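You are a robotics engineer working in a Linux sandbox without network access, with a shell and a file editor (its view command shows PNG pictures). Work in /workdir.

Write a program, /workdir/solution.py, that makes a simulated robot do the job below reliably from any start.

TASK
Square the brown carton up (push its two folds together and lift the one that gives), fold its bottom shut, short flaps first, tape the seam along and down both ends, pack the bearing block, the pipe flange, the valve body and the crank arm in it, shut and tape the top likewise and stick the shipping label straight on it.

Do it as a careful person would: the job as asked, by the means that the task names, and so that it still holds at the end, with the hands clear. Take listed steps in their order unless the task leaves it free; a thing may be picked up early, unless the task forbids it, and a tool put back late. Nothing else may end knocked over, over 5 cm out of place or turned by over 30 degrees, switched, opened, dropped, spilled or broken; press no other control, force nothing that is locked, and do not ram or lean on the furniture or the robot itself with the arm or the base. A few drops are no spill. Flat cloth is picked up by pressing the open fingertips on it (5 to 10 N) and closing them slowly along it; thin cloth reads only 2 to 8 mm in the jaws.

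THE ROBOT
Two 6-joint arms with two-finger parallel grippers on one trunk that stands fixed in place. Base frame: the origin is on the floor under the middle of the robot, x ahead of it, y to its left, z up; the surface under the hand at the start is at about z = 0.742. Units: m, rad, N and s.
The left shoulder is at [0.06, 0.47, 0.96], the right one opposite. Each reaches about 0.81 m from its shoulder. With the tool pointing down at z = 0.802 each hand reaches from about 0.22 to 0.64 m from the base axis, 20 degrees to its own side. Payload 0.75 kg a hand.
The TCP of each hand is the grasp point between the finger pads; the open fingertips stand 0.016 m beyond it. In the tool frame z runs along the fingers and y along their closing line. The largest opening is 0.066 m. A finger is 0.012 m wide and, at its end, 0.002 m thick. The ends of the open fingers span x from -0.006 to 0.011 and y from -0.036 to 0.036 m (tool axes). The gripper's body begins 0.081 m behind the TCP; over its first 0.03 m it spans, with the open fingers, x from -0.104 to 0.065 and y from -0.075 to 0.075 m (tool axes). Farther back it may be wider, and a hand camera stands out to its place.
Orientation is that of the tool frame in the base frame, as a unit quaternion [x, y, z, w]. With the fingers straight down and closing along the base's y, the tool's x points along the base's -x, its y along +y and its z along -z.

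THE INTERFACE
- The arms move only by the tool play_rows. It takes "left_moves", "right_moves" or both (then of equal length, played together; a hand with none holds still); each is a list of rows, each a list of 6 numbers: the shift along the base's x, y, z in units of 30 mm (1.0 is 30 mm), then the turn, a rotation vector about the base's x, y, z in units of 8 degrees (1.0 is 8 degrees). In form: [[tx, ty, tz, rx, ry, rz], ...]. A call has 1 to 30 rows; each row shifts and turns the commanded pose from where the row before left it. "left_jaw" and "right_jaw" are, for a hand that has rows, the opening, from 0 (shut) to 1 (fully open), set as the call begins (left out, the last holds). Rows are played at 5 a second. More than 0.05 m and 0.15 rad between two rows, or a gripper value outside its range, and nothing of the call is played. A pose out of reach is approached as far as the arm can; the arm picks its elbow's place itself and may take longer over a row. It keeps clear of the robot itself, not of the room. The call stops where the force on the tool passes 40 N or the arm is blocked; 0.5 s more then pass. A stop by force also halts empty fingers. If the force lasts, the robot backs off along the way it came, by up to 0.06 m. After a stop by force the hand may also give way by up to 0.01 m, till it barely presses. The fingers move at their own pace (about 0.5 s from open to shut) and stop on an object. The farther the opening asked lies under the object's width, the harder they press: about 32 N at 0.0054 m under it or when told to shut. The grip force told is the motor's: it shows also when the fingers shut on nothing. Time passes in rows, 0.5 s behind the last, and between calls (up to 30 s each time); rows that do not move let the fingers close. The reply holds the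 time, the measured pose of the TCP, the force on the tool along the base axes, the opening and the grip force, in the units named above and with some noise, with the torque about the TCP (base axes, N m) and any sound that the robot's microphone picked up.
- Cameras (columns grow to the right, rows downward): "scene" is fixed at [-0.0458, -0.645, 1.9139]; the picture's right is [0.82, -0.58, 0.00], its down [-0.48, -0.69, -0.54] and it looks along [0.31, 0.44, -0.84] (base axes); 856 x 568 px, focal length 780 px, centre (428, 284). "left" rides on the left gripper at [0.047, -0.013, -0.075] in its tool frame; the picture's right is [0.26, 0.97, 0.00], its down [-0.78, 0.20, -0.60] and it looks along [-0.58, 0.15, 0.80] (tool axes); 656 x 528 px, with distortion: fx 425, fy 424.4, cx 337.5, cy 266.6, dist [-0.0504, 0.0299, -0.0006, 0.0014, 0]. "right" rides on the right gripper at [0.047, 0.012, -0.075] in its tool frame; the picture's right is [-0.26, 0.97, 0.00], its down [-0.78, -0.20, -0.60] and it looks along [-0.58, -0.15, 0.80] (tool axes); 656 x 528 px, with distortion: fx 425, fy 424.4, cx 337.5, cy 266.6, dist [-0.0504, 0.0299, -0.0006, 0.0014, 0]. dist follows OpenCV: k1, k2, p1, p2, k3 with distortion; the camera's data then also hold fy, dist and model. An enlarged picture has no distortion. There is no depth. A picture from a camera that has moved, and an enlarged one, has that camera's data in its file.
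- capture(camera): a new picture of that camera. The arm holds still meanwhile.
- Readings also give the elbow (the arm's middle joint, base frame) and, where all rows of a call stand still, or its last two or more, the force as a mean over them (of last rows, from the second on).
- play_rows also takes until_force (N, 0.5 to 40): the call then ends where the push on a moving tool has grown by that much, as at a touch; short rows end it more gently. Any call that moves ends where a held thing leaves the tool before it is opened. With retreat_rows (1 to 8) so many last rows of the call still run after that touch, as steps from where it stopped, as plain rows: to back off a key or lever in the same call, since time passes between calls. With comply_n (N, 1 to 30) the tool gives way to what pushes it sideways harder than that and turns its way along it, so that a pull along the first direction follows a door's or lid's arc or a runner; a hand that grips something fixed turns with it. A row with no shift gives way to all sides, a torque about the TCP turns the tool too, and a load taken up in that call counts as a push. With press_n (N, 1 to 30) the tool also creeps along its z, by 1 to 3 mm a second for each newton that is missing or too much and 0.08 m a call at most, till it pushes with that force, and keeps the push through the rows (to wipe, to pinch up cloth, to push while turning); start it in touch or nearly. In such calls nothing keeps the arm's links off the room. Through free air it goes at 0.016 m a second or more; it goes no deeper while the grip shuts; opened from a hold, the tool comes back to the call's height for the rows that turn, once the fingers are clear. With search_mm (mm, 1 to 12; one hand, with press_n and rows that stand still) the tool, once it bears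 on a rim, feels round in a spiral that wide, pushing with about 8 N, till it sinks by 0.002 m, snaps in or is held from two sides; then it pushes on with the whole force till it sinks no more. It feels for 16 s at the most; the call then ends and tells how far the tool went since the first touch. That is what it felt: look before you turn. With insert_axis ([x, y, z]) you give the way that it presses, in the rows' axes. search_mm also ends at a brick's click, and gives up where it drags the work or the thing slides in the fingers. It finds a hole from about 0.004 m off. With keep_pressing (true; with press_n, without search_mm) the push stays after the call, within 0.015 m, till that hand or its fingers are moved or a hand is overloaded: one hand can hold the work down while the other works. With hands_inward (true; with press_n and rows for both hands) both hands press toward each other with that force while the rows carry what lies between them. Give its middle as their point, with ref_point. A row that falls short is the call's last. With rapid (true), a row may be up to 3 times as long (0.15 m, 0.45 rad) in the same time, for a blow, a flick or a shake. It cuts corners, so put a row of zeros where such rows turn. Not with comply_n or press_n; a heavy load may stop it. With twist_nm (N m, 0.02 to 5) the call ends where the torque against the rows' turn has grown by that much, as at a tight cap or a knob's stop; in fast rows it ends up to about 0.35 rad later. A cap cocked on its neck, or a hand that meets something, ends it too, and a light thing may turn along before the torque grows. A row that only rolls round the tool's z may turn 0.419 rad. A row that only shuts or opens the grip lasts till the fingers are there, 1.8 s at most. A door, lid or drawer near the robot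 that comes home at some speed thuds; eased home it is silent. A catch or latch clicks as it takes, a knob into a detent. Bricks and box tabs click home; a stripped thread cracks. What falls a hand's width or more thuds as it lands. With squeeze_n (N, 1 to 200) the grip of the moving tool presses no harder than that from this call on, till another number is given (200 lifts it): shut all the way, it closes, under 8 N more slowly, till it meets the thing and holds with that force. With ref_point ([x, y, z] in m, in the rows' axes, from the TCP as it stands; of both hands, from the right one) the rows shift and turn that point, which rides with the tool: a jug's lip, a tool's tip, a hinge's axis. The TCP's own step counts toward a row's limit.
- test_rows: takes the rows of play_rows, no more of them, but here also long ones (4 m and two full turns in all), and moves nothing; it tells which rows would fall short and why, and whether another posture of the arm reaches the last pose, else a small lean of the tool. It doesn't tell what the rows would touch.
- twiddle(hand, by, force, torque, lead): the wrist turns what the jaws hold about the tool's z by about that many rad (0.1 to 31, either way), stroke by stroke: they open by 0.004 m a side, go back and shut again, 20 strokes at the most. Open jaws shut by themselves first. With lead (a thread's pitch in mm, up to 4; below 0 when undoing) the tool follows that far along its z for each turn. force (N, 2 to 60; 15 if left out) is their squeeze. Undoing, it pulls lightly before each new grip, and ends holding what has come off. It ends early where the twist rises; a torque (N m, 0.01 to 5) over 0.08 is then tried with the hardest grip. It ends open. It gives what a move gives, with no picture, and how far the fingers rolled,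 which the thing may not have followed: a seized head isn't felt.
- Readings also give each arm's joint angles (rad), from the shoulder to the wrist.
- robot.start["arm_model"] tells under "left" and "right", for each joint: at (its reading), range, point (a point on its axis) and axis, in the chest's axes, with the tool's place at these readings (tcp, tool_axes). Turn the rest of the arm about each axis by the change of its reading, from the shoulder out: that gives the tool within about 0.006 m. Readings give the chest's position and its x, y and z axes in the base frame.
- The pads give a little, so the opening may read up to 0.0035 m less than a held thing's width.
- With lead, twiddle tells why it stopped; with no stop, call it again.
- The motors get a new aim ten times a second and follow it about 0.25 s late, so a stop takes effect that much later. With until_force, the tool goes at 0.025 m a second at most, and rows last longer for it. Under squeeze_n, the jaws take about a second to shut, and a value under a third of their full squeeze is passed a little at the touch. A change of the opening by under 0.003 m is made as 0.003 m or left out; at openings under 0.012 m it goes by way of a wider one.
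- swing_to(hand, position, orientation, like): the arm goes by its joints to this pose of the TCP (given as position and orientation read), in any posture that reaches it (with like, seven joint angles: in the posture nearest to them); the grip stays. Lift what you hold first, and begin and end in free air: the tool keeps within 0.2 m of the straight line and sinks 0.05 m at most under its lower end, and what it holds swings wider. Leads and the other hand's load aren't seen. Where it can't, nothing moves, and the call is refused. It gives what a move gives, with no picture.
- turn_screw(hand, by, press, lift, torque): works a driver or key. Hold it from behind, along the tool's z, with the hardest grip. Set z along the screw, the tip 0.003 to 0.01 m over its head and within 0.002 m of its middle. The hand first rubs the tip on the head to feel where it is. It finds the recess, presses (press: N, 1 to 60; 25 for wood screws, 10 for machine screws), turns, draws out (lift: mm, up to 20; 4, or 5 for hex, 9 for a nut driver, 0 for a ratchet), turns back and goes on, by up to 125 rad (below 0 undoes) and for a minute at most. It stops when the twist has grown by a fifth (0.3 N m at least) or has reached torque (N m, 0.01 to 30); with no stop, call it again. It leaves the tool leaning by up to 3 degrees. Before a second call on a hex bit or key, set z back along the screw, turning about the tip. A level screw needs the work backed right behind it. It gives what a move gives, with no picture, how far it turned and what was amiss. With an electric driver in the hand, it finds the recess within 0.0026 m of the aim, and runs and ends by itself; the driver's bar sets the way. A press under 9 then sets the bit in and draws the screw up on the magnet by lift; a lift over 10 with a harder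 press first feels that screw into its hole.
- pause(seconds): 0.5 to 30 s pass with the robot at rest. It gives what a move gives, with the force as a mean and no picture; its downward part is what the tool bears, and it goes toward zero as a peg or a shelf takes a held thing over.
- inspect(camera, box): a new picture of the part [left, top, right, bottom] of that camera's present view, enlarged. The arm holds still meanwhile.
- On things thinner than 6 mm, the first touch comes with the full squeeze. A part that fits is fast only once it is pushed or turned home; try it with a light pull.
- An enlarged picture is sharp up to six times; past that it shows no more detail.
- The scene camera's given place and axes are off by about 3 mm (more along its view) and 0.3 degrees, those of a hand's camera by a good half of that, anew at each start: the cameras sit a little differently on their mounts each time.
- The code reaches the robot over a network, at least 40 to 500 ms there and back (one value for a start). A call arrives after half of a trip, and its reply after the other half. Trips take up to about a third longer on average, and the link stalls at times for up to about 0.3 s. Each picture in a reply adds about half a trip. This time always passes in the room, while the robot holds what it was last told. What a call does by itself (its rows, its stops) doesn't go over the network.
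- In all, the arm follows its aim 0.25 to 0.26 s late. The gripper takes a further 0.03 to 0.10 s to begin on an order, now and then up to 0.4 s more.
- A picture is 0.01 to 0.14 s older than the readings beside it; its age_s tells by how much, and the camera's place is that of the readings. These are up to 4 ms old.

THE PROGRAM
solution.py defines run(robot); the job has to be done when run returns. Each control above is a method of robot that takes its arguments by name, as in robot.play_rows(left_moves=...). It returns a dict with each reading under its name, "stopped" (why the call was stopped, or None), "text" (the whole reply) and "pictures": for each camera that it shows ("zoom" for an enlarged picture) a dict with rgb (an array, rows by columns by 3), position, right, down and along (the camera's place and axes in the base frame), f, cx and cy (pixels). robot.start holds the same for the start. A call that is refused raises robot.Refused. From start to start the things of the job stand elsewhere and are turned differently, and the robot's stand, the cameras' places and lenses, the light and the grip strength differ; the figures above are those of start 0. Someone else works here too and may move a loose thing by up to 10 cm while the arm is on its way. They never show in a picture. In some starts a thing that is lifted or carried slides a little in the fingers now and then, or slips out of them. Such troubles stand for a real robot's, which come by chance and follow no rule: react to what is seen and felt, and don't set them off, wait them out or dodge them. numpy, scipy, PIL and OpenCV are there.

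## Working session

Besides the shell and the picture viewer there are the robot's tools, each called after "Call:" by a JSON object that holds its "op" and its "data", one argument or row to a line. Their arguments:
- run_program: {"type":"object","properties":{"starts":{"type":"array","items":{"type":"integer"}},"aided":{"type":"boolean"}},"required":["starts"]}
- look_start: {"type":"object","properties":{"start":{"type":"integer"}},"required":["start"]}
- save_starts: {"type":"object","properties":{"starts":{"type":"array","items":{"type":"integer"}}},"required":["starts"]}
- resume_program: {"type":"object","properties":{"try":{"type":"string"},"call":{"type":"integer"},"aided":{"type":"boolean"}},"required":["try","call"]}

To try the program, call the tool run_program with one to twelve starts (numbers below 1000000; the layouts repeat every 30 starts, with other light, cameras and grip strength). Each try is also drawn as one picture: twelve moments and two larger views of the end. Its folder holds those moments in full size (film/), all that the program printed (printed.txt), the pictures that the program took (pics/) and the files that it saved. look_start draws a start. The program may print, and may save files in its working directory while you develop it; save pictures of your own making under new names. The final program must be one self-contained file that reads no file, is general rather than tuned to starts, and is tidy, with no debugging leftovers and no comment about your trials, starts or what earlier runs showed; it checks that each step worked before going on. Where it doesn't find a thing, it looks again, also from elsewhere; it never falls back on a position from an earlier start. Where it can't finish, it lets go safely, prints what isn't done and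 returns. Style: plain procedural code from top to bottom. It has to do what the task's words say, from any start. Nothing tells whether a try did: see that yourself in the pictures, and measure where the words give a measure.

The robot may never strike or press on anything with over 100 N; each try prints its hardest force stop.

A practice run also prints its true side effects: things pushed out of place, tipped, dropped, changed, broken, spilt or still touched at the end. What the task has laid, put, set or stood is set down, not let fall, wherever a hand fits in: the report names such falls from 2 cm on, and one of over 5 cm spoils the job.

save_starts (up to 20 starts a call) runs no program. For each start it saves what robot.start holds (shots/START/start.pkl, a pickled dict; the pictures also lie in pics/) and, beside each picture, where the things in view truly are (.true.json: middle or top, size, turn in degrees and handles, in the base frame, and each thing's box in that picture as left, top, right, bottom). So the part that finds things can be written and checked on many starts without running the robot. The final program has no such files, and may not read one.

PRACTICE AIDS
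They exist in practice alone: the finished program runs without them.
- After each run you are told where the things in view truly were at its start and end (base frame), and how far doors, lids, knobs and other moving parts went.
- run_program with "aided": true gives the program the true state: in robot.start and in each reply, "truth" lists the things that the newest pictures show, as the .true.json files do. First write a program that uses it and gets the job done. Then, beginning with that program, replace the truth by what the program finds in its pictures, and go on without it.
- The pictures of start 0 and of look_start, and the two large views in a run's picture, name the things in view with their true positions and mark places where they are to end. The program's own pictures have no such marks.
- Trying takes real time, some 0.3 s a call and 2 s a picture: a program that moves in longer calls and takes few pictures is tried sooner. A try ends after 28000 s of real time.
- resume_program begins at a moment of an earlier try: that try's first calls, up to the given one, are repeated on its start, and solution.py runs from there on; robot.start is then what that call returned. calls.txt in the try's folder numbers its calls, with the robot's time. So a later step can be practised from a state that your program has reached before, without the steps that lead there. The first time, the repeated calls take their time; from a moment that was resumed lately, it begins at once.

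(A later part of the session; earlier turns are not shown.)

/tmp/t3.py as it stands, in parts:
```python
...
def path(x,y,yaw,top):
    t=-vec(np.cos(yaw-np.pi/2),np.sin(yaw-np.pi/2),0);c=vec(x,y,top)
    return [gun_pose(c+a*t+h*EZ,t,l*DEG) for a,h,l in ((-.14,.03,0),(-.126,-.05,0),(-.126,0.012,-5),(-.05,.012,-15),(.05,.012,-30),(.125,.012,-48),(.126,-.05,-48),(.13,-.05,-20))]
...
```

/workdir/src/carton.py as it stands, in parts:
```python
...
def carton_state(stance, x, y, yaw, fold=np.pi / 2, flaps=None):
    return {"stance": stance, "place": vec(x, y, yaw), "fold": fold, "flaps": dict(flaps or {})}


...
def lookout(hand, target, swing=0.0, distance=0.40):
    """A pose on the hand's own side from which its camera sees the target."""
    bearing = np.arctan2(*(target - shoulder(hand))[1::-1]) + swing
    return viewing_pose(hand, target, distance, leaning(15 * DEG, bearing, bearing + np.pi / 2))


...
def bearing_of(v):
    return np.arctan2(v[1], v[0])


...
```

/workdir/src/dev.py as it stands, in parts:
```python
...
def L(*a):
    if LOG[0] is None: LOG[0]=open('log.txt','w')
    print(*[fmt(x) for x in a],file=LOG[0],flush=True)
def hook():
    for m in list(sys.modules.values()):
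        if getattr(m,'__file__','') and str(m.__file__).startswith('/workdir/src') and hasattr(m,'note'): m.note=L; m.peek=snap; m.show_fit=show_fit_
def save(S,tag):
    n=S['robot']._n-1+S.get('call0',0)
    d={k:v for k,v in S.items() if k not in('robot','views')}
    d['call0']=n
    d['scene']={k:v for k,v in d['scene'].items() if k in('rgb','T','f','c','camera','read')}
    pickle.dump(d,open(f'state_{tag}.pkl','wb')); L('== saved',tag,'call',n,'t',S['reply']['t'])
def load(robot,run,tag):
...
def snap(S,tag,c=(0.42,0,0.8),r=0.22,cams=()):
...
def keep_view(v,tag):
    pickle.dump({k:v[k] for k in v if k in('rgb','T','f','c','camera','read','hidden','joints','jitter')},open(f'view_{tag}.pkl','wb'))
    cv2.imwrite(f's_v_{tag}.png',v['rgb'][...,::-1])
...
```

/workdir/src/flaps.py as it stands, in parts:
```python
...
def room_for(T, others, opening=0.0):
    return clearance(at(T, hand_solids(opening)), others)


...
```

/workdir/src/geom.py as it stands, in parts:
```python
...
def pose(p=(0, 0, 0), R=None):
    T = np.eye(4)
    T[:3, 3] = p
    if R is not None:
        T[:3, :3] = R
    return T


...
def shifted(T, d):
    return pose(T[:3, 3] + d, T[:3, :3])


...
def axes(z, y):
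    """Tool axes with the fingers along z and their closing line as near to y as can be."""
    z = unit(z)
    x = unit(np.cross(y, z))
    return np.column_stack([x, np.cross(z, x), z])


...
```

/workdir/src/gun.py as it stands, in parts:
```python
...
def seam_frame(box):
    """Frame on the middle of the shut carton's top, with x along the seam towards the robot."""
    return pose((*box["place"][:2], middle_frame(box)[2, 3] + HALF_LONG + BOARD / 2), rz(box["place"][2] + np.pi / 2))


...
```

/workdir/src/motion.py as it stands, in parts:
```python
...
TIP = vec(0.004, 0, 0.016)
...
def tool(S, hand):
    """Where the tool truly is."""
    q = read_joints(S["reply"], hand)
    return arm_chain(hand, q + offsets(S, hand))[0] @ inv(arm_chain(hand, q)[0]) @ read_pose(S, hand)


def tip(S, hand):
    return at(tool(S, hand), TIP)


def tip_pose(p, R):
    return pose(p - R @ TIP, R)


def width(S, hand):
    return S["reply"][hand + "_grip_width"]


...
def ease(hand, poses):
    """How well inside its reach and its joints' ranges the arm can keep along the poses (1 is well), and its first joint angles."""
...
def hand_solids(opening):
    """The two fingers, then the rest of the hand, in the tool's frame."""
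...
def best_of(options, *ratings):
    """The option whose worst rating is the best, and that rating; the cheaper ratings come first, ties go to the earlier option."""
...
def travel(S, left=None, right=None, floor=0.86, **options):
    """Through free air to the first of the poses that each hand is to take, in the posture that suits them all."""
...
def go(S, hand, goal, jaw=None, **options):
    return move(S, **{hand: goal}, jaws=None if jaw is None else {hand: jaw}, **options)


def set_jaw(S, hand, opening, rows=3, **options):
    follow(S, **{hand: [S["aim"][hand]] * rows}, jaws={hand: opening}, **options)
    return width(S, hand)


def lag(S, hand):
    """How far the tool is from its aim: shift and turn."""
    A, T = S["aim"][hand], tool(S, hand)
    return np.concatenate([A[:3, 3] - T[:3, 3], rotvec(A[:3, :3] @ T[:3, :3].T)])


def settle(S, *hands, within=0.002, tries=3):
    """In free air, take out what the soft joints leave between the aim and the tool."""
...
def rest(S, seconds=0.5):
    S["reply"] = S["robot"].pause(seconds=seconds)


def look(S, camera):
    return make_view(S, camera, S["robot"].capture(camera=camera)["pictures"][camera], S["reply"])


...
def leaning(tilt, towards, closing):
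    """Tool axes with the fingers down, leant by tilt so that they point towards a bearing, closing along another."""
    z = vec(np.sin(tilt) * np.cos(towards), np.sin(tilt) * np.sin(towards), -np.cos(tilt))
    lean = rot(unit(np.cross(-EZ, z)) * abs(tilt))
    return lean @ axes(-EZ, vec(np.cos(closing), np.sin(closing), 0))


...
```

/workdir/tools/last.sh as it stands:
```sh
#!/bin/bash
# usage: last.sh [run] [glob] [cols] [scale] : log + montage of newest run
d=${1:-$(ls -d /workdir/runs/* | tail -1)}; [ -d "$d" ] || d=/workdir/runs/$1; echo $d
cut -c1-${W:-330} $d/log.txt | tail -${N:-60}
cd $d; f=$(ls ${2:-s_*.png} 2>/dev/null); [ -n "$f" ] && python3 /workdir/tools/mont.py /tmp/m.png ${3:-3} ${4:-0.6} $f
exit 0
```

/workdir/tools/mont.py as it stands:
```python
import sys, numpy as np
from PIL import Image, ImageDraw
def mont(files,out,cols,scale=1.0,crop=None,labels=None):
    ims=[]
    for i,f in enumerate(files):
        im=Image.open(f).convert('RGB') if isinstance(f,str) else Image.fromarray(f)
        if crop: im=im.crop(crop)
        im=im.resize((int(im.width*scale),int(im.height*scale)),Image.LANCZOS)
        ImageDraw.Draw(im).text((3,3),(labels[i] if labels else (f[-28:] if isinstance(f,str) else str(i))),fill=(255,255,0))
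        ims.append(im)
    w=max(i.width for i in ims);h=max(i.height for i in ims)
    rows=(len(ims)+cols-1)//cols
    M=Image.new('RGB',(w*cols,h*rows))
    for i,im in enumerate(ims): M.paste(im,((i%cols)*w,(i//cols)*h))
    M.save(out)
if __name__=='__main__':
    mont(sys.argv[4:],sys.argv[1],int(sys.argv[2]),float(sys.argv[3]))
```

View /tmp/m.png

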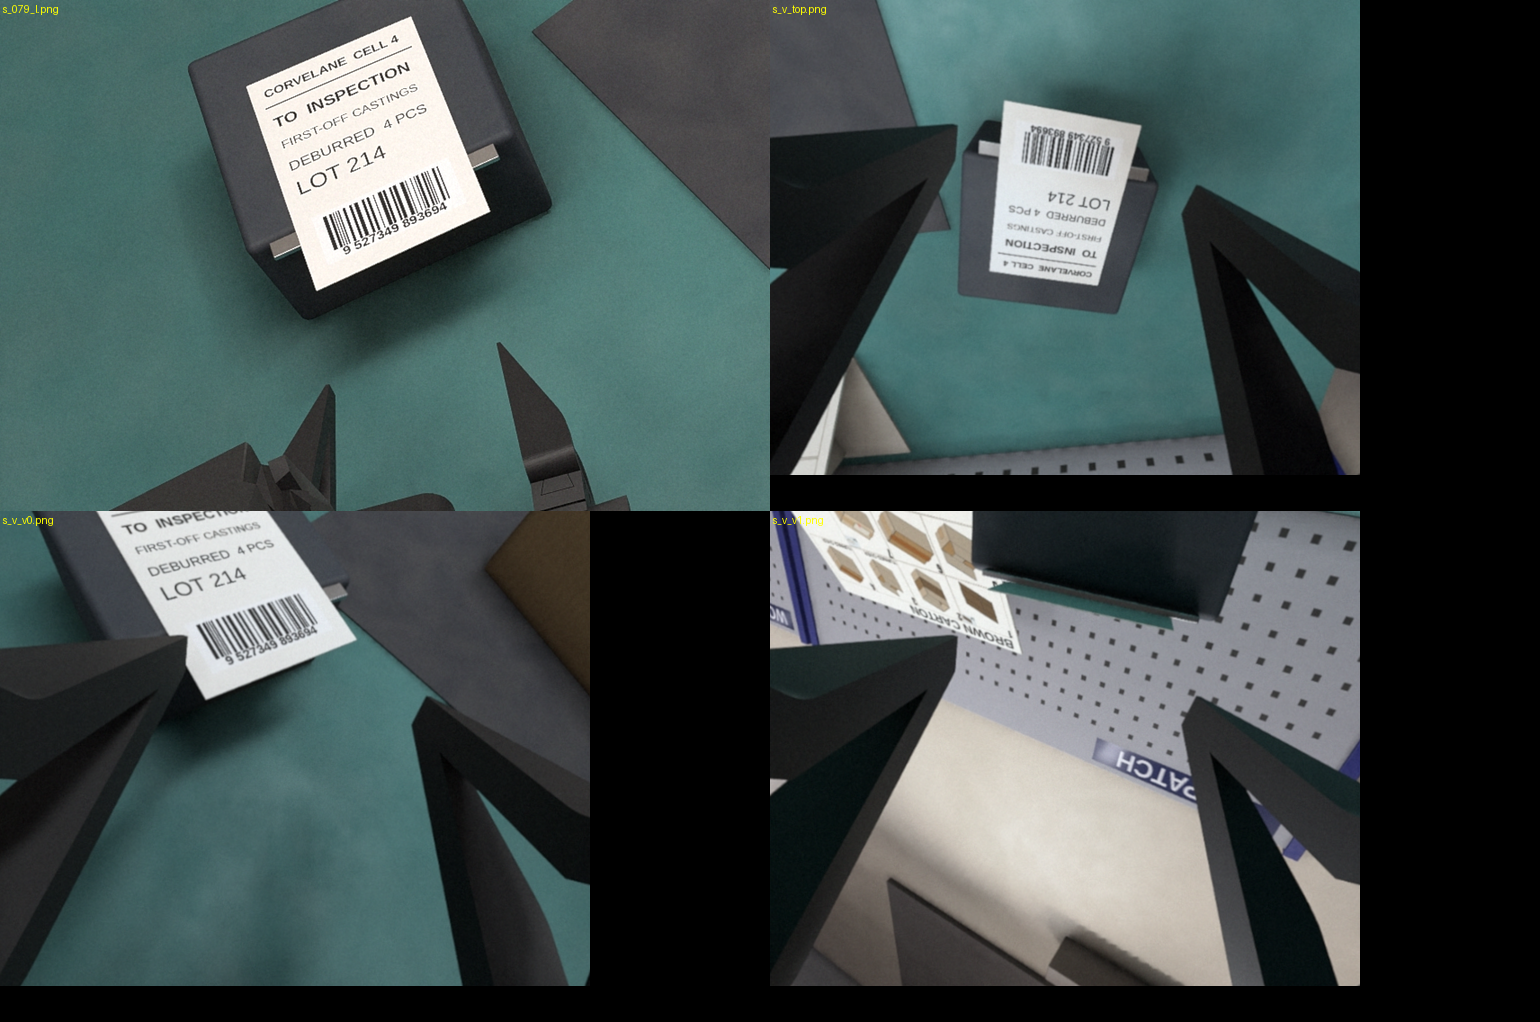

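```bash
cd /workdir; cat > src/label.py <<'E'
from gun import *

# ---------------------------------------------------------------- the label

LABEL_PINCH, LABEL_TOP = vec(-0.043, 0, 0), 0.075


def label_grip(pitch, yaw, roll):
    """The tool in the label's frame, pinching its near end from above and below."""
    return tip_pose(LABEL_PINCH, rz(yaw) @ ry(pitch) @ axes(EX, EZ * roll))


def label_goal(box):
    """The label lies along the seam on the carton's left half."""
    return seam_frame(box) @ pose((0, -0.035, 0), rz(np.pi))
E
cat > solution.py <<'E'
import sys; sys.path[:0]=['/workdir/src','/workdir/tools']
from label import *
from dev import *
hook()
def run(robot):
    S=load(robot,'077_start8','seen');box=S['box']
    F=shifted(S['things']['label'],LABEL_TOP*EZ);G=label_goal(box)
    def pk(tag):
        r=snap(S,tag,c=at(tool(S,'left'),TIP+.03*EZ)-0.02*EZ,r=.1);L('   ',[(t['centre'],t['yaw'],t['tilt'],t['foot_top_z']) for t in r['truth'] if 'label' in t['name']],tip(S,'left'),lag(S,'left')[:3]*1000,width(S,'left'),[l for l in S['reply']['text'].split('\n') if l.startswith('heard')])
    opts=[label_grip(20*DEG,0,r) for r in(1,-1)]
    L([(ease('left',[F@g])[0],ease('left',[G@g])[0]) for g in opts])
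    g=max(opts,key=lambda g:min(ease('left',[F@g])[0],ease('left',[G@g])[0]))
    T=F@g;back=-F[:3,0]
    travel(S,left=shifted(T,.05*back+.06*EZ),floor=.86,jaws={'left':.03})
    go(S,'left',shifted(T,.03*back));settle(S,'left')
    go(S,'left',T,step=.008);settle(S,'left',within=.0012)
    pk('open');save(S,'open')
    set_jaw(S,'left',0.0,5);pk('shut')
    go(S,'left',shifted(T,.01*EZ+.005*back),step=.004);pk('up1')
    go(S,'left',shifted(T,.04*EZ+.02*back),step=.008);pk('up4')
    go(S,'left',shifted(T,.12*EZ+.03*back),step=.015);pk('up12')
    travel(S,left=shifted(G@g,.06*EZ),right=lookout('right',G[:3,3],distance=.33),floor=.92);settle(S,'left');rest(S);pk('over')
    for h in HANDS: keep_view(look(S,h),h)
    save(S,'over')
E
```

```text
(no output)
```

Call:
{"op": "resume_program", "data": {
  "try": "077_start8",
  "call": 700,
  "aided": true
}}

```text
start 8: the program ran to its end; ended at 1029 s after 22 calls; force stops 0; side effects: ct label is still touched; picture: runs/078_start8/film.png
truly, at the start (base frame, m): brown carton middle [0.447, 0.015, 0.744], turned -75.0 degrees; bearing block middle [0.4, 0.297, 0.754], turned 110.0 degrees; brown carton inside top [0.404, 0.003, 0.82], turned -75.0 degrees; pipe flange middle [0.323, -0.298, 0.757], turned 79.0 degrees; valve body middle [0.474, 0.313, 0.757], turned -98.0 degrees; crank arm middle [0.445, -0.506, 0.752], turned -4.0 degrees; shipping label middle [0.586, 0.265, 0.815], turned -107.0 degrees; brown carton back bottom flap middle [0.4, -0.153, 0.753], turned to 0.0 degrees (shut 90.0, open 0.0); brown carton front bottom flap middle [0.361, -0.008, 0.744], turned to 0.0 degrees (shut 90.0, open 0.0); brown carton left wall middle [0.438, 0.049, 0.75], turned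 to 2.0 degrees (shut 90.0, open 0.0); brown carton left bottom flap middle [0.356, 0.027, 0.75], turned to 0.0 degrees (shut 90.0, open 0.0); brown carton back wall middle [0.485, -0.13, 0.753], turned to 178.0 degrees (shut 90.0, open 0.0); brown carton left top flap middle [0.52, 0.07, 0.75], turned to 0.0 degrees (shut 90.0, open 0.0); label feeder middle [0.611, 0.258, 0.777], turned -107.0 degrees; brown carton front top flap middle [0.533, 0.037, 0.744], turned to 0.0 degrees (shut 90.0, open 0.0); brown carton back top flap middle [0.571, -0.107, 0.753], turned to 0.0 degrees (shut 90.0, open 0.0)
truly, at the end (base frame, m): brown carton middle [0.403, 0.05, 0.794], turned -17.0 degrees; shipping label middle [0.382, 0.015, 0.88], turned -107.0 degrees; brown carton left top flap middle [0.308, -0.002, 0.841], turned to 90.0 degrees (shut 90.0, open 0.0); brown carton front top flap middle [0.392, 0.014, 0.845], turned to 90.3 degrees (shut 90.0, open 0.0); brown carton back top flap middle [0.365, -0.059, 0.845], turned to 90.2 degrees (shut 90.0, open 0.0); brown carton left wall middle [0.271, 0.01, 0.794], turned to 91.3 degrees (shut 90.0, open 0.0); brown carton right top flap middle [0.449, -0.043, 0.841], turned to 90.0 degrees (shut 90.0, open 0.0); brown carton back wall middle [0.354, -0.095, 0.794], turned to 88.7 degrees (shut 90.0, open 0.0); brown carton right wall middle [0.485, -0.056, 0.794], turned to 91.3 degrees (shut 90.0, open 0.0); label feeder middle [0.611, 0.258, 0.777], turned -107.0 degrees
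truly, parts that move: brown carton back bottom flap turns from 90 (shut) to 0 (open) degrees: 0 at the start, 0 to 90 on the way, 90 at the end; brown carton front bottom flap turns from 90 (shut) to 0 (open) degrees: 0 at the start, 0 to 0 on the way, 0 at the end; brown carton left wall turns from 90 (shut) to 0 (open) degrees: 2 at the start, 2 to 91.3 on the way, 91.3 at the end; brown carton left bottom flap turns from 90 (shut) to 0 (open) degrees: 0 at the start, 0 to 89.7 on the way, 89.7 at the end; brown carton back wall turns from 90 (shut) to 0 (open) degrees: 178 at the start, 88.7 to 178 on the way, 88.7 at the end; brown carton left top flap turns from 90 (shut) to 0 (open) degrees: 0 at the start, 0 to 90 on the way, 90 at the end; brown carton front top flap turns from 90 (shut) to 0 (open) degrees: 0 at the start, 0 to 90.3 on the way, 90.3 at the end; brown carton back top flap turns from 90 (shut) to 0 (open) degrees: 0 at the start, 0 to 90.2 on the way, 90.2 at the end
```

```bash
cd /workdir; W=300 tools/last.sh "" "s_*.png" 3 0.55 | grep -v carton
```

```text
/workdir/runs/078_start8
[[0.1219, 0.9863], [0.0715, 0.9799]]
    [[[0.586, 0.265, 0.815], -107.0, 0, [0.814, 0.816]], [[0.611, 0.258, 0.777], -107.0, 0, [0.74, 0.815]]] [0.5463, 0.2773, 0.8157] [-0.3171, 1.6688, -0.5596] 0.0301 []
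== saved open call 709 t 1015.1
    [[[0.588, 0.265, 0.821], -107.0, 0, [0.815, 0.827]], [[0.611, 0.258, 0.777], -107.0, 0, [0.74, 0.815]]] [0.5492, 0.2768, 0.8232] [-3.0955, 2.1322, -7.7268] 0.0003 []
    [[[0.581, 0.269, 0.822], -106.0, 0, [0.815, 0.829]], [[0.611, 0.258, 0.777], -107.0, 0, [0.74, 0.815]]] [0.5427, 0.2803, 0.8255] [-1.5499, 0.1996, -0.4957] 0.0 []
    [[[0.564, 0.274, 0.836], -106.0, 23, [0.815, 0.857]], [[0.611, 0.258, 0.777], -107.0, 0, [0.74, 0.815]]] [0.5281, 0.2847, 0.8536] [-1.302, 0.1882, 1.3666] 0.0 []
    [[[0.55, 0.277, 0.907], -106.0, 34, [0.878, 0.937]], [[0.611, 0.258, 0.777], -107.0, 0, [0.74, 0.815]]] [0.5193, 0.2872, 0.9341] [-2.0548, 0.4583, 0.9451] 0.0 []
    [[[0.382, 0.015, 0.879], -107.0, 35, [0.85, 0.909]], [[0.611, 0.258, 0.777], -107.0, 0, [0.74, 0.815]]] [0.3508, 0.0228, 0.9072] [-0.6612, -0.4422, -0.5975] 0.0 []
== saved over call 722 t 1028.1
```

View /tmp/m.png

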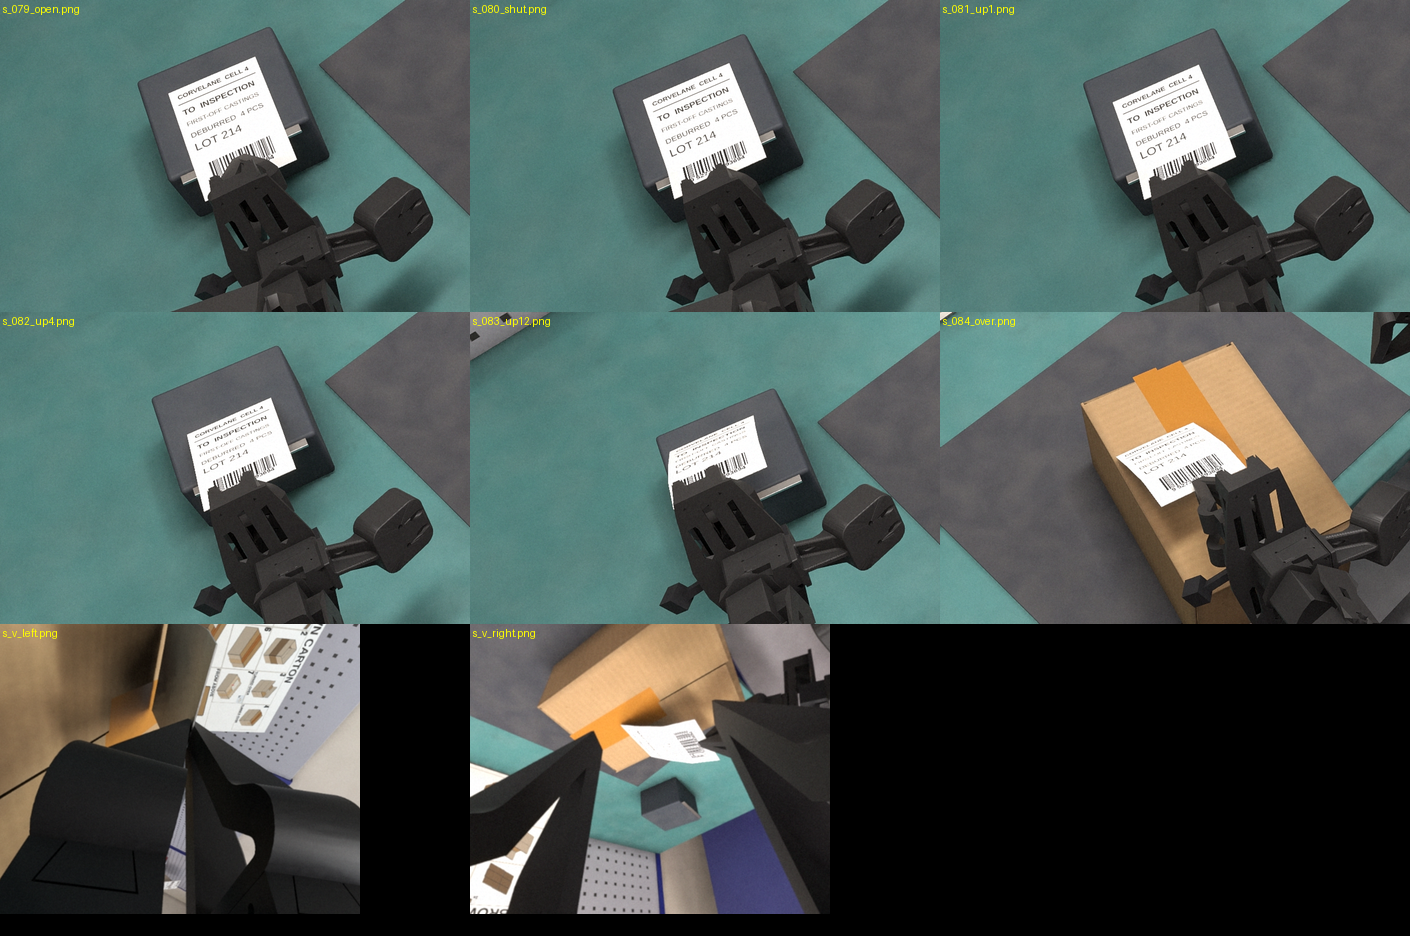

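```bash
cd /workdir
cat > solution.py <<'E'
import sys; sys.path[:0]=['/workdir/src','/workdir/tools']
from label import *
from dev import *
hook()
def run(robot):
    S=load(robot,'078_start8','over');box=S['box']
    G=label_goal(box);L(G[:3,3],bearing_of(G[:3,0])/DEG)
    import dev; dev.angles=lambda *a:None
    def pk(tag):
        r=snap(S,tag,c=G[:3,3]-.01*EZ,r=.09);L(tag,[(t['centre'],t['yaw'],t['tilt'],t['foot_top_z']) for t in r['truth'] if 'ship' in t['name'] or t['name']=='brown carton'],lag(S,'left')[:3]*1000,lag(S,'right')[:3]*1000,width(S,'left'),[l for l in S['reply']['text'].split('\n') if l.startswith('heard')])
    g=label_grip(20*DEG,0,-1);T=G@g
    def over(h): return shifted(T,h*EZ+(.1-np.sqrt(.01-min(h,.058)**2))*G[:3,0])
    go(S,'left',[shifted(S['aim']['left'],.015*EZ),over(.075)],step=.01);settle(S,'left');pk('75')
    go(S,'left',[over(h) for h in(.065,.058,.05,.04)],step=.006);pk('40')
    go(S,'left',[over(h) for h in(.03,.02,.012,.006)],step=.006);pk('6')
    def press_pose(x,y): 
        opts=[G@tip_pose(vec(x,y,0),leaning(t*DEG,b*DEG,c*DEG)) for t in(15,25) for b in(120,150,90) for c in range(0,360,45)]
        return best_of(opts,lambda P:ease('right',[P])[0]/.6,lambda P:room_for(P,at(S['aim']['left'],hand_solids(.02)))/.02)
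    P,sc=press_pose(0.0,0);L('press',sc)
    travel(S,right=shifted(P,.04*EZ),floor=.9,jaws={'right':0.0});go(S,'right',shifted(P,.01*EZ));settle(S,'right')
    S['push']['right']=-6*EZ;go(S,'right',[P,P,P],step=.003);pk('pressed');save(S,'pressed')
    go(S,'left',shifted(S['aim']['left'],.004*EZ),jaw=.008);set_jaw(S,'left',.008);pk('opened')
    for k in range(3):
        go(S,'left',shifted(S['aim']['left'],-.008*G[:3,0]),step=.003);pk('back%d'%k)
    go(S,'left',shifted(S['aim']['left'],-.03*G[:3,0]+.03*EZ),step=.01)
    S['push']['right']=0*EZ;go(S,'right',shifted(P,.08*EZ),step=.01);pk('free');save(S,'free')
E
```

```text
(no output)
```

Call:
{"op": "resume_program", "data": {
  "try": "078_start8",
  "call": 722,
  "aided": true
}}

```text
start 8: the program ran to its end; ended at 1059 s after 23 calls; force stops 0; side effects: none; picture: runs/079_start8/film.png
truly, at the start (base frame, m): brown carton middle [0.447, 0.015, 0.744], turned -75.0 degrees; bearing block middle [0.4, 0.297, 0.754], turned 110.0 degrees; brown carton inside top [0.404, 0.003, 0.82], turned -75.0 degrees; pipe flange middle [0.323, -0.298, 0.757], turned 79.0 degrees; valve body middle [0.474, 0.313, 0.757], turned -98.0 degrees; crank arm middle [0.445, -0.506, 0.752], turned -4.0 degrees; shipping label middle [0.586, 0.265, 0.815], turned -107.0 degrees; brown carton back bottom flap middle [0.4, -0.153, 0.753], turned to 0.0 degrees (shut 90.0, open 0.0); brown carton front bottom flap middle [0.361, -0.008, 0.744], turned to 0.0 degrees (shut 90.0, open 0.0); brown carton left wall middle [0.438, 0.049, 0.75], turned to 2.0 degrees (shut 90.0, open 0.0); brown carton left bottom flap middle [0.356, 0.027, 0.75], turned to 0.0 degrees (shut 90.0, open 0.0);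 brown carton back wall middle [0.485, -0.13, 0.753], turned to 178.0 degrees (shut 90.0, open 0.0); brown carton left top flap middle [0.52, 0.07, 0.75], turned to 0.0 degrees (shut 90.0, open 0.0); label feeder middle [0.611, 0.258, 0.777], turned -107.0 degrees; brown carton front top flap middle [0.533, 0.037, 0.744], turned to 0.0 degrees (shut 90.0, open 0.0); brown carton back top flap middle [0.571, -0.107, 0.753], turned to 0.0 degrees (shut 90.0, open 0.0)
truly, at the end (base frame, m): brown carton middle [0.401, 0.049, 0.794], turned -17.0 degrees; crank arm middle [0.418, -0.072, 0.761], turned -17.0 degrees; shipping label middle [0.392, 0.016, 0.847], turned 71.0 degrees; brown carton left top flap middle [0.306, -0.004, 0.841], turned to 90.0 degrees (shut 90.0, open 0.0); brown carton front top flap middle [0.39, 0.012, 0.845], turned to 90.3 degrees (shut 90.0, open 0.0); brown carton left wall middle [0.27, 0.008, 0.794], turned to 91.3 degrees (shut 90.0, open 0.0); brown carton back top flap middle [0.364, -0.061, 0.845], turned to 90.0 degrees (shut 90.0, open 0.0); brown carton right top flap middle [0.448, -0.045, 0.841], turned to 90.0 degrees (shut 90.0, open 0.0); brown carton left bottom flap middle [0.306, -0.004, 0.747], turned to 89.7 degrees (shut 90.0, open 0.0); brown carton back wall middle [0.353, -0.097, 0.794], turned to 88.7 degrees (shut 90.0, open 0.0); brown carton right wall middle [0.484, -0.057, 0.794], turned to 91.3 degrees (shut 90.0, open 0.0); brown carton back bottom flap middle [0.364, -0.061, 0.744], turned to 90.0 degrees (shut 90.0, open 0.0); label feeder middle [0.611, 0.258, 0.777], turned -107.0 degrees
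truly, parts that move: brown carton back bottom flap turns from 90 (shut) to 0 (open) degrees: 0 at the start, 0 to 90 on the way, 90 at the end; brown carton front bottom flap turns from 90 (shut) to 0 (open) degrees: 0 at the start, 0 to 0 on the way, 0 at the end; brown carton left wall turns from 90 (shut) to 0 (open) degrees: 2 at the start, 2 to 91.4 on the way, 91.3 at the end; brown carton left bottom flap turns from 90 (shut) to 0 (open) degrees: 0 at the start, 0 to 89.7 on the way, 89.7 at the end; brown carton back wall turns from 90 (shut) to 0 (open) degrees: 178 at the start, 88.6 to 178 on the way, 88.7 at the end; brown carton left top flap turns from 90 (shut) to 0 (open) degrees: 0 at the start, 0 to 90 on the way, 90 at the end; brown carton front top flap turns from 90 (shut) to 0 (open) degrees: 0 at the start, 0 to 90.3 on the way, 90.3 at the end; brown carton back top flap turns from 90 (shut) to 0 (open) degrees: 0 at the start, 0 to 90.2 on the way, 90 at the end
```

```bash
cd /workdir; W=300 tools/last.sh "" "s_*.png" 3 0.55
```

```text
/workdir/runs/079_start8
[0.3911, 0.0092, 0.8467] -17.688
75 [[[0.403, 0.05, 0.794], -17.0, 90, [0.744, 0.845]], [[0.401, 0.009, 0.894], 71.0, 145, [0.865, 0.924]]] [-0.2815, 1.9102, -0.4326] [-0.3793, -0.7314, -1.786] 0.0 []
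40 [[[0.403, 0.05, 0.794], -17.0, 90, [0.744, 0.845]], [[0.398, 0.014, 0.868], 72.0, 156, [0.846, 0.889]]] [-2.9828, -0.4014, -0.9838] [-0.3656, -0.9447, -1.8961] 0.0 []
6 [[[0.403, 0.05, 0.794], -17.0, 90, [0.744, 0.845]], [[0.394, 0.018, 0.853], 72.0, 180, [0.846, 0.86]]] [-2.5513, -1.2173, -4.5877] [-0.4583, -1.1473, -1.9978] 0.0 []
press 0.9606
pressed [[[0.403, 0.05, 0.794], -17.0, 90, [0.744, 0.845]], [[0.394, 0.018, 0.853], 72.0, 180, [0.846, 0.859]]] [-2.663, -1.2449, -4.1971] [1.4048, 0.7355, -3.612] 0.0 []
== saved pressed call 733 t 1048.2
opened [[[0.403, 0.05, 0.794], -17.0, 90, [0.744, 0.845]], [[0.394, 0.018, 0.852], 71.0, 180, [0.846, 0.858]]] [-0.8612, -0.972, -0.2094] [1.42, 0.6301, -3.7069] 0.008 []
back0 [[[0.403, 0.05, 0.794], -17.0, 90, [0.744, 0.845]], [[0.393, 0.018, 0.85], 71.0, 180, [0.846, 0.854]]] [-1.5165, -0.4104, 0.03] [1.3773, 0.62, -3.7626] 0.008 []
back1 [[[0.403, 0.05, 0.794], -17.0, 90, [0.744, 0.845]], [[0.393, 0.018, 0.847], 71.0, 180, [0.846, 0.847]]] [-2.6379, -0.7428, -0.184] [1.53, 0.5995, -3.7543] 0.008 []
back2 [[[0.403, 0.05, 0.794], -17.0, 90, [0.744, 0.845]], [[0.393, 0.018, 0.847], 71.0, 180, [0.846, 0.847]]] [-3.0939, -0.6959, 0.0029] [1.53, 0.5995, -3.7543] 0.008 []
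free [[[0.401, 0.049, 0.794], -17.0, 90, [0.744, 0.845]], [[0.392, 0.016, 0.847], 71.0, 179, [0.846, 0.848]]] [-1.6475, -0.2365, -0.7672] [1.3697, 1.3345, 1.5801] 0.008 []
== saved free call 745 t 1059.2
```

View /tmp/m.png

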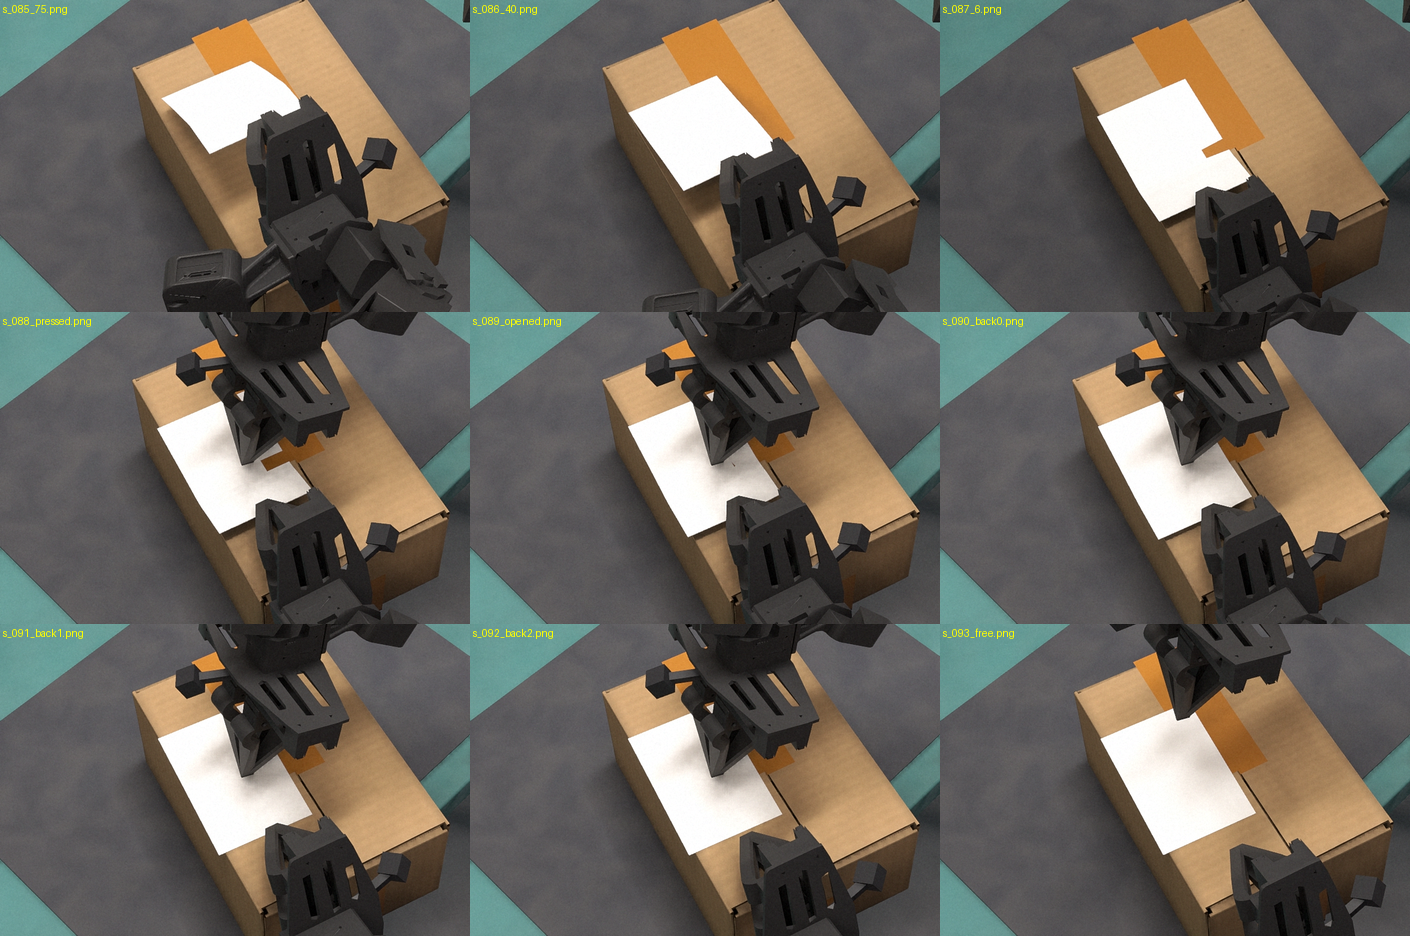

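```bash
cd /workdir; python3 - <<'E'
p='/workdir/solution.py';s=open(p).read()
s=s.replace("label_grip(20*DEG,0,-1)","label_grip(20*DEG,0,1)")
s=s.replace("    def press_pose","""    go(S,'left',shifted(over(.006),.012*G[:3,1]),step=.004);pk('aside')
    go(S,'left',over(.035),step=.004);pk('relift')
    go(S,'left',[over(h) for h in(.02,.012,.006)],step=.006)
    def press_pose""")
s=s.replace("pk('back%d'%k)","k==1 and pk('back%d'%k)").replace(";pk('75')","")
open(p,'w').write(s)
E
cat > /tmp/t.py <<'E'
import sys; sys.path[:0]=['/workdir/src','/workdir/tools']
from label import *
import pickle
D=pickle.load(open('/workdir/tools/layouts.pkl','rb'))
def lg(pitch,yaw,roll): return tip_pose(LABEL_PINCH, ry(pitch*DEG)@rz(yaw*DEG) @ axes(EX, EZ * roll))
G=label_goal(carton_state('upright',.38,-.02,65*DEG))
print('goal',[(y,r,round(ease('left',[G@lg(20,y,r)])[0],2)) for y in(0,20,-20,35,-35,50,-50) for r in(1,-1)])
for k in range(30):
    t=D[k].get('shipping label')
    if not t: continue
    F=pose((*t['centre'][:2],.815),rz((t['yaw']+90)*DEG))
    print(k,t['centre'][:2],t['yaw']+90,[round(max(ease('left',[F@lg(p,y,r)])[0] for r in(1,-1)),1) for p in(20,35) for y in(0,20,-20,-40)])
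E
python3 /tmp/t.py | sed 's/np.float64//g'
```

```text
goal [(0, 1, (0.98)), (0, -1, (0.98)), (20, 1, (0.99)), (20, -1, (0.98)), (-20, 1, (0.46)), (-20, -1, (0.4)), (35, 1, (0.99)), (35, -1, (0.69)), (-35, 1, (0.13)), (-35, -1, (0.18)), (50, 1, (0.66)), (50, -1, (0.41)), (-50, 1, (0.93)), (-50, -1, (0.97))]
0 [0.546, 0.272] -8.0 [(0.7), (1.0), (0.2), (1.0), (1.0), (1.0), (0.5), (1.0)]
1 [0.474, 0.306] -5.0 [(0.9), (1.0), (0.0), (1.0), (1.0), (1.0), (0.2), (1.0)]
2 [0.45, 0.26] 0.0 [(1.0), (1.0), (0.4), (0.5), (1.0), (1.0), (0.3), (0.7)]
3 [0.45, 0.308] -10.0 [(0.7), (1.0), (0.3), (1.0), (0.8), (1.0), (0.5), (1.0)]
4 [0.469, 0.303] 21.0 [(1.0), (1.0), (1.0), (0.2), (1.0), (1.0), (1.0), (-0.0)]
5 [0.401, 0.351] -1.0 [(0.9), (1.0), (-0.1), (1.0), (1.0), (1.0), (0.1), (1.0)]
6 [0.363, 0.257] -1.0 [(1.0), (1.0), (1.0), (0.1), (1.0), (1.0), (0.8), (0.3)]
7 [0.511, 0.274] 2.0 [(1.0), (1.0), (0.2), (0.6), (1.0), (1.0), (0.1), (0.9)]
8 [0.586, 0.265] -17.0 [(0.1), (1.0), (0.8), (1.0), (0.3), (1.0), (1.0), (1.0)]
9 [0.399, 0.354] 29.0 [(1.0), (1.0), (1.0), (0.7), (1.0), (1.0), (1.0), (0.4)]
10 [0.486, 0.296] -12.0 [(0.5), (1.0), (0.4), (1.0), (0.6), (1.0), (0.7), (1.0)]
11 [0.475, 0.347] -10.0 [(0.3), (1.0), (0.7), (1.0), (0.3), (1.0), (0.9), (1.0)]
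12 [0.466, 0.357] 2.0 [(1.0), (1.0), (-0.0), (1.0), (1.0), (1.0), (0.1), (1.0)]
13 [0.492, 0.327] 12.0 [(1.0), (1.0), (0.5), (0.3), (1.0), (1.0), (0.5), (0.6)]
14 [0.45, 0.31] 0.0 [(1.0), (1.0), (0.1), (0.9), (1.0), (1.0), (-0.1), (1.0)]
15 [0.405, 0.26] -2.0 [(1.0), (1.0), (0.6), (0.4), (1.0), (1.0), (0.4), (0.6)]
16 [0.424, 0.296] 4.0 [(1.0), (1.0), (0.6), (0.4), (1.0), (1.0), (0.4), (0.6)]
17 [0.432, 0.313] 11.0 [(1.0), (1.0), (0.8), (0.1), (1.0), (1.0), (0.7), (0.4)]
18 [0.432, 0.325] -19.0 [(0.0), (1.0), (1.0), (1.0), (0.0), (1.0), (1.0), (1.0)]
19 [0.45, 0.31] 0.0 [(1.0), (1.0), (0.1), (0.9), (1.0), (1.0), (-0.1), (1.0)]
20 [0.538, 0.314] -12.0 [(0.2), (1.0), (0.7), (1.0), (0.3), (1.0), (1.0), (1.0)]
21 [0.496, 0.261] 12.0 [(1.0), (1.0), (0.9), (-0.1), (1.0), (1.0), (1.0), (0.1)]
22 [0.4, 0.31] 0.0 [(1.0), (1.0), (0.4), (0.8), (1.0), (1.0), (0.2), (0.9)]
23 [0.443, 0.329] -11.0 [(0.5), (1.0), (0.5), (1.0), (0.5), (1.0), (0.7), (1.0)]
24 [0.506, 0.284] -1.0 [(1.0), (1.0), (-0.0), (0.8), (1.0), (1.0), (-0.1), (1.0)]
25 [0.58, 0.254] -1.0 [(1.0), (1.0), (-0.0), (0.8), (1.0), (1.0), (-0.1), (1.0)]
26 [0.508, 0.27] -2.0 [(1.0), (1.0), (0.0), (0.8), (1.0), (1.0), (-0.1), (1.0)]
27 [0.512, 0.334] 9.0 [(1.0), (1.0), (0.3), (0.6), (1.0), (1.0), (0.1), (0.9)]
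28 [0.544, 0.333] -5.0 [(0.5), (1.0), (0.4), (1.0), (0.7), (1.0), (0.7), (1.0)]
29 [0.452, 0.304] -4.0 [(1.0), (1.0), (-0.1), (1.0), (1.0), (1.0), (0.1), (1.0)]
```

Call:
{"op": "resume_program", "data": {
  "try": "078_start8",
  "call": 722,
  "aided": true
}}

```text
start 8: the program ran to its end; ended at 1061 s after 26 calls; force stops 0; side effects: none; picture: runs/080_start8/film.png
truly, at the start (base frame, m): brown carton middle [0.447, 0.015, 0.744], turned -75.0 degrees; bearing block middle [0.4, 0.297, 0.754], turned 110.0 degrees; brown carton inside top [0.404, 0.003, 0.82], turned -75.0 degrees; pipe flange middle [0.323, -0.298, 0.757], turned 79.0 degrees; valve body middle [0.474, 0.313, 0.757], turned -98.0 degrees; crank arm middle [0.445, -0.506, 0.752], turned -4.0 degrees; shipping label middle [0.586, 0.265, 0.815], turned -107.0 degrees; brown carton back bottom flap middle [0.4, -0.153, 0.753], turned to 0.0 degrees (shut 90.0, open 0.0); brown carton front bottom flap middle [0.361, -0.008, 0.744], turned to 0.0 degrees (shut 90.0, open 0.0); brown carton left wall middle [0.438, 0.049, 0.75], turned to 2.0 degrees (shut 90.0, open 0.0); brown carton left bottom flap middle [0.356, 0.027, 0.75], turned to 0.0 degrees (shut 90.0, open 0.0); brown carton back wall middle [0.485, -0.13, 0.753], turned to 178.0 degrees (shut 90.0, open 0.0); brown carton left top flap middle [0.52, 0.07, 0.75], turned to 0.0 degrees (shut 90.0, open 0.0); label feeder middle [0.611, 0.258, 0.777], turned -107.0 degrees; brown carton front top flap middle [0.533, 0.037, 0.744], turned to 0.0 degrees (shut 90.0, open 0.0); brown carton back top flap middle [0.571, -0.107, 0.753], turned to 0.0 degrees (shut 90.0, open 0.0)
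truly, at the end (base frame, m): brown carton middle [0.4, 0.055, 0.794], turned -17.0 degrees; shipping label middle [0.392, 0.014, 0.847], turned -107.0 degrees; brown carton left top flap middle [0.305, 0.003, 0.841], turned to 90.0 degrees (shut 90.0, open 0.0); brown carton front top flap middle [0.389, 0.018, 0.845], turned to 90.3 degrees (shut 90.0, open 0.0); brown carton left wall middle [0.269, 0.015, 0.794], turned to 91.3 degrees (shut 90.0, open 0.0); brown carton back top flap middle [0.362, -0.054, 0.845], turned to 90.0 degrees (shut 90.0, open 0.0); brown carton right top flap middle [0.446, -0.039, 0.841], turned to 90.0 degrees (shut 90.0, open 0.0); brown carton left bottom flap middle [0.305, 0.003, 0.747], turned to 89.7 degrees (shut 90.0, open 0.0); brown carton back wall middle [0.351, -0.091, 0.794], turned to 88.7 degrees (shut 90.0, open 0.0); brown carton right wall middle [0.482, -0.052, 0.794], turned to 91.3 degrees (shut 90.0, open 0.0); label feeder middle [0.611, 0.258, 0.777], turned -107.0 degrees
truly, parts that move: brown carton back bottom flap turns from 90 (shut) to 0 (open) degrees: 0 at the start, 0 to 0 on the way, 0 at the end; brown carton front bottom flap turns from 90 (shut) to 0 (open) degrees: 0 at the start, 0 to 0 on the way, 0 at the end; brown carton left wall turns from 90 (shut) to 0 (open) degrees: 2 at the start, 2 to 91.3 on the way, 91.3 at the end; brown carton left bottom flap turns from 90 (shut) to 0 (open) degrees: 0 at the start, 0 to 89.7 on the way, 89.7 at the end; brown carton back wall turns from 90 (shut) to 0 (open) degrees: 178 at the start, 88.7 to 178 on the way, 88.7 at the end; brown carton left top flap turns from 90 (shut) to 0 (open) degrees: 0 at the start, 0 to 90 on the way, 90 at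 the end; brown carton front top flap turns from 90 (shut) to 0 (open) degrees: 0 at the start, 0 to 90.3 on the way, 90.3 at the end; brown carton back top flap turns from 90 (shut) to 0 (open) degrees: 0 at the start, 0 to 90.2 on the way, 90 at the end
```

```bash
cd /workdir; W=200 tools/last.sh "" "s_*.png" 4 0.42 | sed 's/\[\[\[0.4.*0.845\]\], //'
```

```text
/workdir/runs/080_start8
[0.3911, 0.0092, 0.8467] -17.688
40 [[0.397, 0.012, 0.868], -107.0, 24, [0.846, 0.889]]] [-1.9857, -0.1378, -0.6893] [-0.2914, -0.5273, -1.5845] 0.0 []
6 [[0.393, 0.013, 0.853], -107.0, 1, [0.846, 0.86]]] [-2.2077, -0.1186, -4.5154] [-0.2843, -0.7287, -1.6813] 0.0 []
aside [[0.391, 0.019, 0.853], -108.0, 0, [0.846, 0.86]]] [3.274, 5.4418, -4.4238] [-0.2706, -0.942, -1.7914] 0.0 []
relift [[0.394, 0.014, 0.865], -107.0, 33, [0.846, 0.883]]] [-0.8665, -1.7799, 1.3574] [-0.3633, -1.1446, -1.8931] 0.0 []
press 0.9606
pressed [[0.393, 0.014, 0.853], -107.0, 0, [0.846, 0.859]]] [-2.1491, -0.0437, -4.3646] [1.1017, 0.0039, -3.8473] 0.0 []
== saved pressed call 738 t 1050.3
opened [[0.392, 0.014, 0.851], -107.0, 0, [0.846, 0.856]]] [-1.3473, -0.2253, -0.4663] [1.1822, 0.0165, -3.8472] 0.008 []
back1 [[0.392, 0.014, 0.849], -107.0, 0, [0.846, 0.852]]] [-1.9851, -0.9251, -0.3491] [1.2148, 0.0056, -3.8476] 0.008 []
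free [[0.392, 0.014, 0.847], -107.0, 0, [0.846, 0.848]]] [-2.2809, -0.3306, -0.3186] [0.3621, -0.9035, -2.1632] 0.008 []
== saved free call 748 t 1060.9
```

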